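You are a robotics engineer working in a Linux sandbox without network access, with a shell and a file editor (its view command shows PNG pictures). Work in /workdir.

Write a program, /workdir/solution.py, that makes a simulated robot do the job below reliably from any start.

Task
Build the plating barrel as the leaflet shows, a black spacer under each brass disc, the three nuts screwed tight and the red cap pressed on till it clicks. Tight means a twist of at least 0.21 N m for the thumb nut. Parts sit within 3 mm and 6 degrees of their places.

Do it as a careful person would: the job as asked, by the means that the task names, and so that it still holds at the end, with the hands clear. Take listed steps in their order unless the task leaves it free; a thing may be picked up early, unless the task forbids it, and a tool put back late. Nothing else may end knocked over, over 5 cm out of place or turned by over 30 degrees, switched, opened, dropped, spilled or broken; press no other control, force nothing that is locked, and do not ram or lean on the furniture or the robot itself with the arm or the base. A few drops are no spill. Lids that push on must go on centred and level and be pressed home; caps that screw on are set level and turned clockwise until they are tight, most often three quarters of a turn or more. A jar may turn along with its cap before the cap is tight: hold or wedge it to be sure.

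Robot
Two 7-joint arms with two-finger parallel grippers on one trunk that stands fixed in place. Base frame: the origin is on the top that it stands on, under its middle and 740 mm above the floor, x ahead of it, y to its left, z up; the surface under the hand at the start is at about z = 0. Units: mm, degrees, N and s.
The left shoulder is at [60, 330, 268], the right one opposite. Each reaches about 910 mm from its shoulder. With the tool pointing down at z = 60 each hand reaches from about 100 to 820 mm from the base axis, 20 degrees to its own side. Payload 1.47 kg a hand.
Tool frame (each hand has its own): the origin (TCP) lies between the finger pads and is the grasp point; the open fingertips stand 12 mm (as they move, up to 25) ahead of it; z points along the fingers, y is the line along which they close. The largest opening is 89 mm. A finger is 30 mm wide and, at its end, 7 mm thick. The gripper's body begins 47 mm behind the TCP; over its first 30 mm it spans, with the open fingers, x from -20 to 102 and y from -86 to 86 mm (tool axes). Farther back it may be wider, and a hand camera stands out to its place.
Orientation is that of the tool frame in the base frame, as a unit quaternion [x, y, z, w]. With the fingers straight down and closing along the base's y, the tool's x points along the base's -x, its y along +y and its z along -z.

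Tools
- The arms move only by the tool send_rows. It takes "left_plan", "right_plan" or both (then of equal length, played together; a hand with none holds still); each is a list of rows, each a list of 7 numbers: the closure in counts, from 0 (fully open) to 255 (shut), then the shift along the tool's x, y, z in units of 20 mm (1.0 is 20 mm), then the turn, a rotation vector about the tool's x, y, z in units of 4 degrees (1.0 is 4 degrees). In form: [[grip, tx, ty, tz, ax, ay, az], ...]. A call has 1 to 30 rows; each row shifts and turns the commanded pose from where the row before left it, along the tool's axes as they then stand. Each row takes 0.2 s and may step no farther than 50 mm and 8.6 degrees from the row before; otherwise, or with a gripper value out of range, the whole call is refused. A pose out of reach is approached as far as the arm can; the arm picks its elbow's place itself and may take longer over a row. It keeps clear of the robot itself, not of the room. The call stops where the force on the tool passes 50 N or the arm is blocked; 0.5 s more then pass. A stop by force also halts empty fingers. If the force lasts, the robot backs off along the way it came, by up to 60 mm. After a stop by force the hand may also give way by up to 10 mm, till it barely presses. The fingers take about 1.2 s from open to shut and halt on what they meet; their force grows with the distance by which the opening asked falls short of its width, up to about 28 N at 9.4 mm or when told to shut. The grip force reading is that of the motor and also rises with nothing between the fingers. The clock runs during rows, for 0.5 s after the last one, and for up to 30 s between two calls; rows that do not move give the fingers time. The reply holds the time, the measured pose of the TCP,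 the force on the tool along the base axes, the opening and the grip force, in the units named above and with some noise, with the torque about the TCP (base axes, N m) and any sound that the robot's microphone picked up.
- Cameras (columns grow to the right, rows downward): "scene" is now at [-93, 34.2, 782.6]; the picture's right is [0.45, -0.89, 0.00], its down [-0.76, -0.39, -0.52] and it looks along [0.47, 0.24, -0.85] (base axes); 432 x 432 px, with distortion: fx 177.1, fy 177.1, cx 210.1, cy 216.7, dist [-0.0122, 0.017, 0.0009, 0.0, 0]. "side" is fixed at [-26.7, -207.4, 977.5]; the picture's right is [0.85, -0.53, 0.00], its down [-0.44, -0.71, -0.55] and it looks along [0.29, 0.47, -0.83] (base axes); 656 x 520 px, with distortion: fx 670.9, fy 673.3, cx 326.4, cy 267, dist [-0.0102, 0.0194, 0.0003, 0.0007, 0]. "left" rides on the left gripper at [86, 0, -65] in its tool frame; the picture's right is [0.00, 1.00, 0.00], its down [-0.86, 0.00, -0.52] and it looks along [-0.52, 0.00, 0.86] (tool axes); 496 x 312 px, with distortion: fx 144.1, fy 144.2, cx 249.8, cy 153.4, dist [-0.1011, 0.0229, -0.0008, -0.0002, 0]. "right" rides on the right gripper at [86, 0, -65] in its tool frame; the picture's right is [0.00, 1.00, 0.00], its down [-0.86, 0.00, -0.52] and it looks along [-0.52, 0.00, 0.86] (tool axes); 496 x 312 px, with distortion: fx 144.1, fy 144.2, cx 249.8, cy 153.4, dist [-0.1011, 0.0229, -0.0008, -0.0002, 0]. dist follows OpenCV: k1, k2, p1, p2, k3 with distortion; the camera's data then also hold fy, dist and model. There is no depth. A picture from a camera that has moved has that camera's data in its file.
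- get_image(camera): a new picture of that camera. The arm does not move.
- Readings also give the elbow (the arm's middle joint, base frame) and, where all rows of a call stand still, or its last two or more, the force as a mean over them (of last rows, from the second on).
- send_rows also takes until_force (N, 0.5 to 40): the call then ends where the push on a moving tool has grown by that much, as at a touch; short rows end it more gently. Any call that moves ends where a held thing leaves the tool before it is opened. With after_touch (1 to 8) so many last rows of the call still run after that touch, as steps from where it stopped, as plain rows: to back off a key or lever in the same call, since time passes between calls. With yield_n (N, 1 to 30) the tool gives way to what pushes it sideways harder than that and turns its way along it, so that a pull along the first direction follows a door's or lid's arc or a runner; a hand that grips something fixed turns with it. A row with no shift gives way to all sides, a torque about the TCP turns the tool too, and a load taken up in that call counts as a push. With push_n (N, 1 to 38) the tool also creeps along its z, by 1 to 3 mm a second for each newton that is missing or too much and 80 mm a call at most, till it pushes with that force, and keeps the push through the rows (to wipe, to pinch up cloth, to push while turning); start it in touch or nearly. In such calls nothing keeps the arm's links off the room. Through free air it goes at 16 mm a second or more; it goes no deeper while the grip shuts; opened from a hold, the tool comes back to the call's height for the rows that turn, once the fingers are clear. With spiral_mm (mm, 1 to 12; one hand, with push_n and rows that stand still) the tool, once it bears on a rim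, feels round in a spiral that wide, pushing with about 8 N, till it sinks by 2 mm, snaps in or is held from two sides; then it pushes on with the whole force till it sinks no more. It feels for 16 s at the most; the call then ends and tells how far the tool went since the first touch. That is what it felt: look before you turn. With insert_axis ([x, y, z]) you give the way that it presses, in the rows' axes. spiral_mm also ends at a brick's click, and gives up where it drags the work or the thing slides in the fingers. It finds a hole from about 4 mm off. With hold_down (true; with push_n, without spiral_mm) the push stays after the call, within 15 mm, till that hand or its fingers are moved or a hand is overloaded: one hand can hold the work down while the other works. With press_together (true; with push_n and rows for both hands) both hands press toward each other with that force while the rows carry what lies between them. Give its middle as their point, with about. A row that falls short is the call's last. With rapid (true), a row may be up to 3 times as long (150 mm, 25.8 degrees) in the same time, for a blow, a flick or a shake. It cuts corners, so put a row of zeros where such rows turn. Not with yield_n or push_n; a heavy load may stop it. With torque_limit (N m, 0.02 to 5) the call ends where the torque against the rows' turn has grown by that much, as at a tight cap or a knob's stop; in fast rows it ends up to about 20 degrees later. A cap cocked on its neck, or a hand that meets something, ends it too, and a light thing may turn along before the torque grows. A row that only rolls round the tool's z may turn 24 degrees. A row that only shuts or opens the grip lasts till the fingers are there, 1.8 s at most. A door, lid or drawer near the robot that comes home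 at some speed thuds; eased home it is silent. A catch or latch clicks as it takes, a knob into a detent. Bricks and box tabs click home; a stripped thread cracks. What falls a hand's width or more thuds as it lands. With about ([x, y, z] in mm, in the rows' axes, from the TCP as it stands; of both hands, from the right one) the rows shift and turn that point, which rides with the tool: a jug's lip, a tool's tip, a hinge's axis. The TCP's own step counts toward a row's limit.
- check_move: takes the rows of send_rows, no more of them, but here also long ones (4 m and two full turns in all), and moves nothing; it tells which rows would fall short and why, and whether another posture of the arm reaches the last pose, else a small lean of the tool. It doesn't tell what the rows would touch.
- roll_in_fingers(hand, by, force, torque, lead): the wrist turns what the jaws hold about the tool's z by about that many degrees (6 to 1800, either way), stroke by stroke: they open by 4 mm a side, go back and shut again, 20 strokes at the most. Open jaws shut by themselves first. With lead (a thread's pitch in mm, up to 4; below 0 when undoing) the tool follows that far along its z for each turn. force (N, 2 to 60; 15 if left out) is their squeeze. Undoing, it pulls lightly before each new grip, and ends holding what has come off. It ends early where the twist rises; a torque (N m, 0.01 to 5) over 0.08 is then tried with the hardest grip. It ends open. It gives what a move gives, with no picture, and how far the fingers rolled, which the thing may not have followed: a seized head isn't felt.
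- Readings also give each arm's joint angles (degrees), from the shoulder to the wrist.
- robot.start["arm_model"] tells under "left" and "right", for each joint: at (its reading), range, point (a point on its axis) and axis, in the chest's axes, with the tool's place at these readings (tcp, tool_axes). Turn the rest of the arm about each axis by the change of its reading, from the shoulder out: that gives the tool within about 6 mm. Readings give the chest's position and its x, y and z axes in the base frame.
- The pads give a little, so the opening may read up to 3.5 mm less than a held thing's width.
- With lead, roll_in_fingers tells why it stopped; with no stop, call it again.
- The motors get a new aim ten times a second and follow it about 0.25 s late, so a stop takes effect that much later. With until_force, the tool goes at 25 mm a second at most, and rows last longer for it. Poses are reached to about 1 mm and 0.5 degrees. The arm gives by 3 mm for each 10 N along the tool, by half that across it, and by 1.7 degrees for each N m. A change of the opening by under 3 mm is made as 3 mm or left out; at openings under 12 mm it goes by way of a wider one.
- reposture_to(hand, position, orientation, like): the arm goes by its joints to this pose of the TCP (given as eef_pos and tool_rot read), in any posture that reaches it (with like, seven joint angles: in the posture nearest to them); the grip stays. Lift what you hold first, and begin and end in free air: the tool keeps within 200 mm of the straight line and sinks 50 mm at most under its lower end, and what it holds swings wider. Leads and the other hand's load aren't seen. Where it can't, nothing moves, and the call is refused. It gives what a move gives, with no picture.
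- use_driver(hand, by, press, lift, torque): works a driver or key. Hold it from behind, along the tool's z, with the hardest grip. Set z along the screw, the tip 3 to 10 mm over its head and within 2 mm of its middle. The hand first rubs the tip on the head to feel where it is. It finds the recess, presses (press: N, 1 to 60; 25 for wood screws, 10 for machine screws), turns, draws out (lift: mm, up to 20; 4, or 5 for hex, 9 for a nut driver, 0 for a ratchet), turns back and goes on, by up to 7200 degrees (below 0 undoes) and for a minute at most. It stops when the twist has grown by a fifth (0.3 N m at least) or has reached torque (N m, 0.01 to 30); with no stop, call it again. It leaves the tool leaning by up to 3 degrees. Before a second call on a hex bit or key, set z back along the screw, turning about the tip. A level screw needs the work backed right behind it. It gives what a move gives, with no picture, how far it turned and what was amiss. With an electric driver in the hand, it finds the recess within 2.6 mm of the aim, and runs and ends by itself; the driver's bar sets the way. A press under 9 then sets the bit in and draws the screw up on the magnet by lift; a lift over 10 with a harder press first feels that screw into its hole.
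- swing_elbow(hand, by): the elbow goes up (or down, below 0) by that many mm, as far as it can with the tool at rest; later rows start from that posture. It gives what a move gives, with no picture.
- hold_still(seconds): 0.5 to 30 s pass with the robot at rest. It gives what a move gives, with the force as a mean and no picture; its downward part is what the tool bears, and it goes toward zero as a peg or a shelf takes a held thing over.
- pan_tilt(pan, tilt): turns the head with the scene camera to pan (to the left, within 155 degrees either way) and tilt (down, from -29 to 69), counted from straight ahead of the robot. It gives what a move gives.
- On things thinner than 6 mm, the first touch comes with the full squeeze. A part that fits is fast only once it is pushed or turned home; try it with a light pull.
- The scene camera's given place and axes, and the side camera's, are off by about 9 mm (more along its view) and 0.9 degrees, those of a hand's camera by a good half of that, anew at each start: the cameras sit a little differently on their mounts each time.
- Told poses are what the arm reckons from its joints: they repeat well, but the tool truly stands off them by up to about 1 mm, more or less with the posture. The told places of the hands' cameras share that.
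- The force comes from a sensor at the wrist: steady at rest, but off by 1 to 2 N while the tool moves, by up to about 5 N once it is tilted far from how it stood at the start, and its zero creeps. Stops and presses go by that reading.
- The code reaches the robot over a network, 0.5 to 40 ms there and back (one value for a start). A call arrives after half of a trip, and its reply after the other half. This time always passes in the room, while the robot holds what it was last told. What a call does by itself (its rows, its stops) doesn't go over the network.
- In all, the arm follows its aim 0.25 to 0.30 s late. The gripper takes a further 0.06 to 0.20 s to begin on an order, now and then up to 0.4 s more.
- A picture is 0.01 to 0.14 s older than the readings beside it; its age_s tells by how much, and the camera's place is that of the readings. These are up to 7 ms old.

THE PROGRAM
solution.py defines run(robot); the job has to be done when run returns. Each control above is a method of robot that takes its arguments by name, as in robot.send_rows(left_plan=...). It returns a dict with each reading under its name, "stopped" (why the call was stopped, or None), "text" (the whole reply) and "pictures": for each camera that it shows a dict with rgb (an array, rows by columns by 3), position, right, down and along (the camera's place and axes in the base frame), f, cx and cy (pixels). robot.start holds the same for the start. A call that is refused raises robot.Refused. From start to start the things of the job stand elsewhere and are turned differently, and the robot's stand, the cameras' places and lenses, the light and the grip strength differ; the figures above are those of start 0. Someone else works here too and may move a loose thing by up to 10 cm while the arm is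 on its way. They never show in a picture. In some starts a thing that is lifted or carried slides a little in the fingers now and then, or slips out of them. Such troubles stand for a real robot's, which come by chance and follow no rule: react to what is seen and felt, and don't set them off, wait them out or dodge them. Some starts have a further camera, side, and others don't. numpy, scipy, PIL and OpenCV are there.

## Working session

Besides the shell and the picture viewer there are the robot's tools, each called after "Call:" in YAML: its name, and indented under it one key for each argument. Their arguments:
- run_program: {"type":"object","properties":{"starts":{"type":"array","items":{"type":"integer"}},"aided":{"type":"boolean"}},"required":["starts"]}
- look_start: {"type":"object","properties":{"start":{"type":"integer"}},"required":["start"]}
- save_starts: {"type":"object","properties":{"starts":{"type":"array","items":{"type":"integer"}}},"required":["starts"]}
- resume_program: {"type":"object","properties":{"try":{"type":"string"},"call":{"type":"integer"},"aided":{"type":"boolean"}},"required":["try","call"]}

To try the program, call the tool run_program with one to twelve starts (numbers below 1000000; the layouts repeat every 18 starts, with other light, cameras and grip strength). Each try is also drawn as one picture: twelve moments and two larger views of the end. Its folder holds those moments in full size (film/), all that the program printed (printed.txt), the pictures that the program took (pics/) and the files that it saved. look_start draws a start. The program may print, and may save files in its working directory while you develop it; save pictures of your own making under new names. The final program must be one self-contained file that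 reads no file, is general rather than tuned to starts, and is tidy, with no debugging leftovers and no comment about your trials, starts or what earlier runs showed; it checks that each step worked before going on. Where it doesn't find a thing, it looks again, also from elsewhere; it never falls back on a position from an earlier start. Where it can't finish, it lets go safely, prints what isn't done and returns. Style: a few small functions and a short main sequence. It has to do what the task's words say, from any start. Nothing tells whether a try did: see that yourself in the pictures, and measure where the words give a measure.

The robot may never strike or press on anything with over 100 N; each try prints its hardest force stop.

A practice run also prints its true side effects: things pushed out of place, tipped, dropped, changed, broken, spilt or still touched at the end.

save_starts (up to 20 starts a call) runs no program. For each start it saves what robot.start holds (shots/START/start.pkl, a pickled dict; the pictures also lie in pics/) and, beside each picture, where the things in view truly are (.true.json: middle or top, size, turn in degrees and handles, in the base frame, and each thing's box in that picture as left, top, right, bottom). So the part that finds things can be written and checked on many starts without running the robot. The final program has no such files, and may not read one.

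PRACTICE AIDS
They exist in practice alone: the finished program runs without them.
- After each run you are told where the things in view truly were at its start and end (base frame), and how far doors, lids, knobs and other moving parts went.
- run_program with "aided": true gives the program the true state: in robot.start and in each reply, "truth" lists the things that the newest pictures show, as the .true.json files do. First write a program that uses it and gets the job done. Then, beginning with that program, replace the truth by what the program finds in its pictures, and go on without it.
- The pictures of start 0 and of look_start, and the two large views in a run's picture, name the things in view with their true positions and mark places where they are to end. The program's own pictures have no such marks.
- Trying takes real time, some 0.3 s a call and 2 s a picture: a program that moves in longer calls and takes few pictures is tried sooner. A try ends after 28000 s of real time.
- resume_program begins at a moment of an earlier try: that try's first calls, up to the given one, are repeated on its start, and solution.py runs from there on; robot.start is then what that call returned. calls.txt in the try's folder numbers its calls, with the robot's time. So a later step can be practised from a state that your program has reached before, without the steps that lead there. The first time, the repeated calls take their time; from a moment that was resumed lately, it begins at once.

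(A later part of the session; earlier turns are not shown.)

```bash
cd /workdir; ls runs/016_start0 runs/017_start0 | head -30; for r in 013 014 015 016 017; do echo == $r; grep -c . runs/${r}_start0/calls.txt; done; tail -n 42 runs/015_start0/calls.txt | cut -c1-170; head -c 2500 runs/015_start0/printed.txt
```

```text
runs/016_start0:
calls.txt
film
film.png
pics
printed.txt
solution.py

runs/017_start0:
calls.txt
film
film.png
pics
printed.txt
solution.py
== 013
78
== 014
112
== 015
142
== 016
138
== 017
148
101 138.2 s send_rows
102 139.3 s send_rows
103 140.5 s send_rows
104 141.6 s send_rows
105 142.8 s send_rows
106 143.9 s send_rows
107 145.0 s send_rows
108 146.2 s send_rows
109 147.3 s send_rows
110 148.4 s send_rows
111 149.6 s send_rows
112 150.7 s send_rows
113 150.7 s get_image
114 151.9 s send_rows
115 153.0 s send_rows
116 154.2 s send_rows
117 155.3 s send_rows
118 155.3 s get_image
119 156.5 s send_rows
120 157.6 s send_rows
121 158.7 s send_rows
122 159.9 s send_rows
123 159.9 s get_image
124 161.0 s send_rows
125 162.2 s send_rows
126 163.3 s send_rows
127 164.4 s send_rows
128 164.5 s get_image
129 165.6 s send_rows
130 166.8 s send_rows
131 167.9 s send_rows
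132 169.0 s send_rows
133 169.0 s get_image
134 170.2 s send_rows
135 171.3 s send_rows
136 172.4 s send_rows
137 173.6 s send_rows
138 173.6 s get_image
139 173.6 s get_image
140 175.2 s send_rows
141 176.1 s send_rows
142 176.1 s get_image
start    t=146.2 [304.5 299.3 141.6] h=57.4 F=[-4.3  0.8 22.3] T=[0.05, 0.43, 0.2] op=29.5  
twist    t=147.3 [304.5 299.3 141.6] h=53.7 F=[-3.   1.1 19.6] T=[0.04, 0.4, 0.19] op=29.5  
twist    t=148.4 [304.5 299.3 141.6] h=49.4 F=[-2.9  1.4 19.5] T=[0.05, 0.39, 0.19] op=29.5  
twist    t=149.6 [304.5 299.3 141.6] h=45.6 F=[-2.8  0.6 19.4] T=[0.05, 0.38, 0.22] op=29.5  
twist    t=150.7 [304.5 299.3 141.6] h=41.6 F=[-3.   1.4 19.9] T=[0.06, 0.39, 0.19] op=29.5  
twist    t=151.9 [304.5 299.3 141.6] h=37.6 F=[-2.8  0.9 19.3] T=[0.04, 0.36, 0.19] op=29.5  
twist    t=153.0 [304.5 299.3 141.6] h=33.7 F=[-2.7  1.  19.6] T=[0.03, 0.38, 0.22] op=29.5  
twist    t=154.2 [304.5 299.3 141.6] h=29.8 F=[-4.1  0.6 22.1] T=[0.07, 0.44, 0.21] op=29.5  
twist    t=155.3 [304.5 299.3 141.6] h=25.2 F=[-4.2  0.9 22.3] T=[0.05, 0.38, 0.22] op=29.5  
twist    t=156.5 [304.5 299.4 141.6] h=21.3 F=[-2.6  0.6 19.3] T=[0.09, 0.34, 0.2] op=29.5  
twist    t=157.6 [304.5 299.4 141.6] h=17.8 F=[-2.5  1.  19.4] T=[0.06, 0.36, 0.23] op=29.5  
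twist    t=158.7 [304.5 299.4 141.6] h=13.6 F=[-2.6  0.5 19.3] T=[0.05, 0.32, 0.18] op=29.5  
twist    t=159.9 [304.5 299.5 141.6] h=9.4 F=[-4.4  1.8 22.1] T=[-0.16, 0.25, 0.17] op=29.5  
twist    t=161.0 [304.8 299.5 141.6] h=5.6 F=[-10.9   2.5  33.8] T=[-0.18, 0.43, 0.26] op=29.5  
twist    t=162.2 [305.5 299.4 141.4] h=1.6 F=[-8.8  4.2 33.3] T=[-0.14, 0.42, 0.24] op=29.5  
twist    t=163.3 [305.9 299.4 141.3] h=-2.2 F=[-7.7  4.9 32.6] T=[-0.21, 0.4, 0.23] op=29.5  
twist    t=164.4 [306.2 299.4 141.3] h=-6.5 F=[-8.6  3.8 32.6] T=[-0.2, 0.38, 0.3] op=29.5  
twist    t=165.6 [306.4 299.3 141.3] h=-10.3 F=[-7.7  4.3 31. ] T=[-0.17, 0.42, 0.31] op=29.5  
twist    t=166.8 [306.7 299.1 141.4] h=-14.2 F=[-4.3  1.7 30.4] T=[-0.17, 0.49, 0.34] op=29.5  
twist    t=167.9 [306.7 299.2 141.5] h=-18.4 F=[-5.2  2.7 31.1] T=[-0.31, 0.4, 0.27] op=29.5  
twist    t=169.0 [306.9 299.2 141.5] h=-22.3 F=[-4.6  2.3 30.7] T=[-0.17, 0.45, 0.25] op=29.5  
twist    t=170.2 [307.1 299.  141.5] h=-26.3 F=[-5.2  2.5 31.2] T=[-0.33, 0.44, 0.28] op=29.2  
twist    t=171.3 [307.2 298.9 141.5] h=-30.3 F=[-4.9  2.1 31.1] T=[-0.18, 0.5, 0.28] op=29.2  
twist    t=172.4 [307.6 298.7 141.5] h=-34.4 F=[-3.  -1.3 29.6] T=[-0.18, 0.58, 0.26] op=29.2  
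twist    t=173.6 [307.7 298.6 141.5] h=-38.5 F=[-4.6 -0.6 32. ] T=[-0.17, 0.53, 0.19] op=29.5  
time: 173.6
left_eef_pos: [307.7, 298.6, 141.5]
left_tool_rot: [0.944, -0.33, 0.005, 0.003]
left_contact_force: [-4.6, -0.6, 32.0]
left_m
```

```bash
cd /workdir; cat runs/014_start0/solution.py | cut -c1-200; grep -v "^left_\|^right_\|^chest\|^head" runs/014_start0/printed.txt | head -48 | cut -c1-150; cat runs/016_start0/solution.py | cut -c1-200;  grep -v "^left_\|^right_\|^chest\|^head" runs/016_start0/printed.txt | head -30 | cut -c1-150
```

```text
import sys; sys.path.insert(0,'/workdir/dev')
from exp import *
def run(robot):
    L,R=hands(robot,0,(255,0))
    robot.start.pop('arm_model'); L.note(robot.start)
    C=L.pos.copy(); total=0
    def tell(tag): print(f"{tag:8s} t={L.rep['time']} {L.pos} h={L.heading:.1f} F={L.force} Tz={L.rep['left_torque'][2]} op={L.opening} J={L.joints} {L.rep['stopped'] or ''} {L.rep.get('heard','')}")
    def roll(deg,rate,**k):
        n=int(np.ceil(abs(deg)/rate)); L.send([[L.grip,0,0,0,0,0,deg/n/4]]*n,**k)
    tell('start')
    for i in range(12):
        h0=L.heading; deg=(150 if i==0 else 300); slow=total>1700
        if slow: deg=min(deg,240)
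        roll(deg,8 if slow else 24,push_n=3,torque_limit=0.08); tell('screw')
        total+=(h0-L.heading)%360; print(total)
        if L.rep['stopped']: break
        L.open(40); roll(-300,24); tell('back'); L.line(P(C[0],C[1],L.pos[2])); shut(L); tell('shut')
    L.shot()
    L.still(3); tell('rest')
    L.still(5,push_n=20); tell('push')
    for i in range(10):
        L.send([[255,0,0,0,0,0,.5],[255,0,0,0,0,0,0],[255,0,0,0,0,0,0]],push_n=20); tell('twist')
        if abs(L.rep['left_torque'][2])>.45: break
    L.shot(); L.open(44); L.line(L.pos+[0,0,60]); L.shot()
start    t=59.2 [300.7 299.3 151.8] h=-0.1 F=[ 0.6 -0.4  0.6] Tz=0.0 op=30.0 J=[  7.  -43.4   0.3 165.9   0.3  57.7   6.9]  
screw    t=61.3 [300.3 299.1 151.4] h=-150.0 F=[-1.1  0.8  3. ] Tz=0.03 op=30.0 J=[  38.   -49.4  -30.9  164.8  -26.2   63.  -120.6]  
149.86751267064886
back     t=65.6 [300.5 299.2 150.6] h=150.5 F=[-0.2 -0.1  0.1] Tz=0.01 op=40.0 J=[-26.1 -50.6  34.  164.6  28.5  63.9 134.1]  
shut     t=67.7 [300.3 299.5 150.6] h=150.3 F=[-0.1 -0.2  0.5] Tz=0.0 op=30.0 J=[-25.9 -50.7  33.4 164.8  28.7  63.8 133.5]  
screw    t=72.7 [300.4 299.4 149.6] h=-149.9 F=[0.4 0.1 0.3] Tz=0.02 op=30.0 J=[  36.8  -49.   -30.3  165.2  -25.5   62.1 -121.5]  
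450.0831117687656
back     t=77.0 [300.6 299.2 148.7] h=150.2 F=[-0.1 -0.2  0. ] Tz=0.01 op=40.5 J=[-26.4 -50.9  34.3 165.   29.3  63.6 133.1]  
shut     t=78.9 [301.1 299.3 148.7] h=150.1 F=[-0.6 -0.4  0.1] Tz=0.02 op=29.2 J=[-26.8 -50.1  34.2 164.5  29.1  63.8 132.9]  
screw    t=82.4 [301.3 299.8 147.6] h=-150.0 F=[2.5 0.9 0. ] Tz=0.03 op=29.2 J=[  36.   -48.1  -29.7  165.3  -24.9   61.3 -122.3]  
750.15728933575
back     t=86.7 [301.1 299.5 147.3] h=150.3 F=[-0.1 -0.1  0. ] Tz=0.01 op=40.5 J=[-26.9 -50.4  34.8 164.9  29.4  63.4 133.1]  
shut     t=88.8 [300.2 299.4 147.6] h=150.0 F=[0.6 1.8 0.4] Tz=0.03 op=30.0 J=[-26.6 -50.7  34.6 165.   29.3  63.5 132.9]  
screw    t=92.3 [300.  299.4 146.2] h=-149.9 F=[0.2 0.4 0.4] Tz=0.02 op=30.0 J=[  35.7  -48.4  -29.7  165.7  -24.8   61.1 -122.3]  
1050.0112497217435
back     t=96.6 [300.4 299.2 146.3] h=150.3 F=[0.2 0.  0.1] Tz=0.0 op=40.8 J=[-26.9 -50.6  35.2 165.   29.7  63.3 133.2]  
shut     t=98.7 [300.9 299.2 146.2] h=150.1 F=[0.9 1.2 0.6] Tz=-0.01 op=29.5 J=[-26.8 -50.5  34.8 165.1  29.7  63.2 132.7]  
screw    t=102.7 [300.7 299.6 144.9] h=-150.3 F=[-1.2 -0.9  3.4] Tz=0.01 op=29.5 J=[  35.6  -47.9  -29.6  165.7  -24.8   60.7 -122.8]  
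1350.4479317424702
back     t=107.0 [300.7 298.7 144.3] h=150.5 F=[ 0.3 -0.1 -0.2] Tz=0.01 op=40.5 J=[-26.9 -50.2  35.2 165.2  30.   63.  133. ]  
shut     t=108.8 [300.7 299.9 144.4] h=150.3 F=[-0.1 -0.2  0.1] Tz=0.03 op=29.5 J=[-26.7 -50.6  35.  165.5  30.   62.7 132.8]  
screw    t=112.3 [300.8 299.9 143.5] h=-150.2 F=[-0.7 -1.3  1. ] Tz=-0.02 op=29.5 J=[  35.1  -47.7  -29.3  166.   -24.7   60.1 -122.9]  
1650.9954257341783
back     t=116.6 [301.  300.  143.7] h=150.5 F=[ 0.  -0.1  0.1] Tz=0.0 op=40.5 J=[-26.9 -50.8  35.4 165.6  30.4  62.5 132.8]  
shut     t=119.1 [300.7 299.3 143.4] h=150.3 F=[0.8 2.3 0.6] Tz=0.01 op=30.0 J=[-27.  -50.3  35.3 165.4  30.2  62.7 132.7]  
screw    t=123.1 [300.8 299.6 142.3] h=-150.2 F=[2.7 1.4 1.4] Tz=-0.03 op=30.0 J=[  34.8  -47.2  -29.1  165.9  -24.3   59.9 -123.3]  
1951.5429190105826
back     t=127.4 [300.3 299.  141.8] h=150.2 F=[0.  0.  0.1] Tz=-0.01 op=40.8 J=[-26.8 -50.1  35.4 165.5  30.2  62.4 132.8]  
shut     t=129.5 [301.2 299.4 141.7] h=150.2 F=[-0.3 -0.9  0.5] Tz=0.03 op=29.5 J=[-26.9 -49.8  35.4 165.4  30.1  62.3 132.8]  
screw    t=132.1 [301.2 299.3 141.5] h=77.1 F=[-1.5  0.   1.8] Tz=0.02 op=29.5 J=[-11.7 -44.4  20.2 166.6  16.7  57.2  71. ] stopped in row 11 (left h
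2024.659575407085
rest     t=133.2 [301.3 299.4 141.5] h=77.2 F=[-0.1  0.1  0.5] Tz=0.04 op=29.5 J=[-11.7 -44.5  20.3 166.6  16.7  57.2  71.1]  
push     t=134.8 [302.6 299.3 141.6] h=77.1 F=[-9.6  1.7 21.1] Tz=-0.06 op=29.5 J=[-11.7 -44.   20.3 166.4  16.6  56.9  71. ]  
twist    t=135.9 [302.8 299.4 141.6] h=75.1 F=[-8.   0.3 20.3] Tz=0.08 op=29.5 J=[-11.4 -43.8  19.8 166.4  16.3  56.8  69.2]  
twist    t=137.1 [303.9 299.3 141.4] h=73.2 F=[-5.4  2.7 19.7] Tz=0.11 op=29.5 J=[-11.1 -43.5  19.5 166.3  15.9  56.6  67.6]  
twist    t=138.2 [304.4 299.3 141.4] h=71.4 F=[-3.8  3.2 18.5] Tz=0.04 op=29.5 J=[-10.7 -43.2  19.1 166.2  15.6  56.4  66. ]  
twist    t=139.3 [304.6 299.3 141.3] h=69.5 F=[-3.6  5.1 20.4] Tz=0.16 op=29.5 J=[-10.3 -43.1  18.7 166.2  15.2  56.3  64.4]  
twist    t=140.5 [304.6 299.3 141.3] h=67.3 F=[-3.5  1.4 20.6] Tz=0.15 op=29.5 J=[ -9.9 -43.   18.2 166.2  14.9  56.2  62.5]  
twist    t=141.6 [304.6 299.2 141.3] h=65.5 F=[-2.8  0.6 20.1] Tz=0.19 op=29.5 J=[ -9.5 -42.9  17.8 166.2  14.6  56.2  61. ]  
twist    t=142.8 [304.6 299.2 141.3] h=63.6 F=[-3.3  1.1 20.4] Tz=0.2 op=29.5 J=[ -9.1 -42.8  17.4 166.2  14.2  56.1  59.4]  
twist    t=143.9 [304.6 299.2 141.3] h=61.3 F=[-3.2  1.3 20.2] Tz=0.18 op=29.5 J=[ -8.7 -42.7  16.9 166.3  13.8  56.   57.4]  
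twist    t=145.0 [304.7 299.2 141.3] h=59.3 F=[-3.1  1.6 19.7] Tz=0.21 op=29.5 J=[ -8.3 -42.7  16.5 166.3  13.5  55.9  55.8]  
twist    t=146.2 [304.7 299.2 141.3] h=57.4 F=[-4.3  0.8 22.3] Tz=0.2 op=29.5 J=[ -7.9 -42.6  16.1 166.3  13.1  55.8  54.1]  
import sys; sys.path.insert(0,'/workdir/dev')
from exp import *
def run(robot):
    L,R=hands(robot,0,(255,0))
    robot.start.pop('arm_model'); L.note(robot.start)
    def tell(tag): print(f"{tag:8s} t={L.rep['time']} {L.pos} h={L.heading:.1f} F={L.force} T={L.rep['left_torque']} op={L.opening} {(L.rep['stopped'] or '')[:60]} {L.rep.get('heard','')}")
    def roll(deg,rate,**k):
        n=int(np.ceil(abs(deg)/rate)); L.send([[L.grip,0,0,0,0,0,deg/n/4]]*n,**k)
    L.open(40); L.line(P(301,299.4,147),77); shut(L); tell('start')
    roll(240,8,torque_limit=0.08); tell('seat'); L.shot()
    L.still(3); tell('rest')
    L.still(5,push_n=20); tell('push')
    for i in range(24):
        L.send([[255,0,0,0,0,0,.75],[255,0,0,0,0,0,0],[255,0,0,0,0,0,0]],push_n=20 if i<12 else 30); tell('twist')
        if i%4==3: L.shot()
    L.shot(); L.open(44); L.line(L.pos+[0,0,60]); L.shot()
start    t=136.3 [300.8 299.3 147.1] h=76.8 F=[0.8 0.1 0.4] T=[0.0, -0.03, 0.01] op=30.0  
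seat     t=140.6 [301.4 299.8 146.5] h=-62.3 F=[-0.2 -0.5  0. ] T=[0.02, -0.06, -0.09] op=30.0 stopped in row 19 (left hand): the torque grew by the a
rest     t=141.7 [301.4 299.8 146.5] h=-62.2 F=[-0.3 -0.5  0.1] T=[0.04, -0.04, -0.05] op=30.0  
push     t=143.3 [302.2 299.8 145.8] h=-62.0 F=[-8.  -0.5 19.7] T=[-0.01, 0.2, 0.04] op=30.0  
twist    t=144.4 [302.3 299.7 145.4] h=-64.9 F=[-7.3 -0.3 18.8] T=[-0.03, 0.16, 0.07] op=30.0  
twist    t=145.5 [302.8 299.8 144.9] h=-67.6 F=[-8.2  0.3 20. ] T=[-0.01, 0.21, 0.08] op=30.0  
twist    t=146.7 [302.9 299.3 143.8] h=-70.9 F=[-8.2 -0.3 20. ] T=[-0.01, 0.23, 0.08] op=30.0  
twist    t=147.8 [303.2 299.4 143.3] h=-74.1 F=[-8.7  0.  20.3] T=[-0.04, 0.16, -0.05] op=30.0  
twist    t=149.0 [303.4 299.3 143.1] h=-76.8 F=[-8.  -0.2 19.6] T=[0.0, 0.21, 0.12] op=30.0  
twist    t=150.1 [303.5 299.4 142.8] h=-79.6 F=[-5.7  1.5 18.6] T=[0.05, 0.14, 0.12] op=30.0  
twist    t=151.3 [303.4 299.3 141.5] h=-82.9 F=[-5.4  0.7 18.4] T=[0.02, 0.15, 0.12] op=30.0  
twist    t=152.4 [303.5 299.  141.5] h=-85.4 F=[-4.4 -1.8 20.5] T=[0.16, 0.48, 0.29] op=29.5  
twist    t=153.6 [303.9 299.1 141.5] h=-88.5 F=[-4.9 -2.6 20.4] T=[0.17, 0.35, 0.35] op=29.5  
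twist    t=154.7 [304.4 298.8 141.4] h=-91.3 F=[-5.7 -2.4 21. ] T=[0.21, 0.27, 0.29] op=29.5  
twist    t=155.8 [304.9 299.1 141.4] h=-94.5 F=[-1.7 -1.3 19.2] T=[0.21, 0.47, 0.23] op=29.2  
twist    t=157.0 [304.9 298.8 141.4] h=-97.2 F=[-3.5 -1.4 21.4] T=[0.18, 0.28, 0.32] op=29.2  
twist    t=158.1 [305.6 299.3 141.5] h=-100.0 F=[-10.2  -0.3  33. ] T=[0.33, 0.6, 0.47] op=29.5  
twist    t=159.3 [306.5 299.2 141.6] h=-103.2 F=[-5.4 -2.1 30.3] T=[0.08, 0.61, 0.42] op=29.5  
twist    t=160.4 [306.6 299.1 141.6] h=-106.3 F=[-5.  -2.1 29.9] T=[0.07, 0.58, 0.44] op=29.5  
twist    t=161.5 [306.7 299.2 141.6] h=-109.1 F=[-4.8 -1.6 30.2] T=[0.22, 0.66, 0.43] op=29.5  
twist    t=162.7 [306.7 299.  141.6] h=-112.3 F=[-5.6 -2.7 30.4] T=[0.15, 0.37, 0.27] op=30.0  
twist    t=163.8 [306.5 298.8 141.6] h=-115.1 F=[-4.7 -2.6 30.1] T=[0.29, 0.61, 0.37] op=30.0  
twist    t=165.0 [306.  298.6 141.5] h=-118.4 F=[-4.8 -1.8 29.9] T=[0.23, 0.5, 0.33] op=30.0  
twist    t=166.1 [306.4 299.  141.5] h=-121.2 F=[-3.4 -1.4 27.6] T=[0.09, 0.55, 0.41] op=29.5  
twist    t=167.3 [305.8 298.7 141.5] h=-124.3 F=[-5.4 -4.1 28.6] T=[0.21, 0.71, 0.32] op=29.5  
twist    t=168.4 [306.1 299.1 141.5] h=-127.2 F=[-4.7 -1.9 28.6] T=[0.19, 0.52, 0.51] op=29.5  
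twist    t=169.6 [305.5 298.9 141.5] h=-130.1 F=[-7.1 -2.8 29.3] T=[0.19, 0.42, 0.55] op=29.2  
twist    t=170.7 [306.1 299.6 141.4] h=-133.2 F=[-6.1  1.9 29.1] T=[-0.13, 0.32, 0.51] op=29.2  
```

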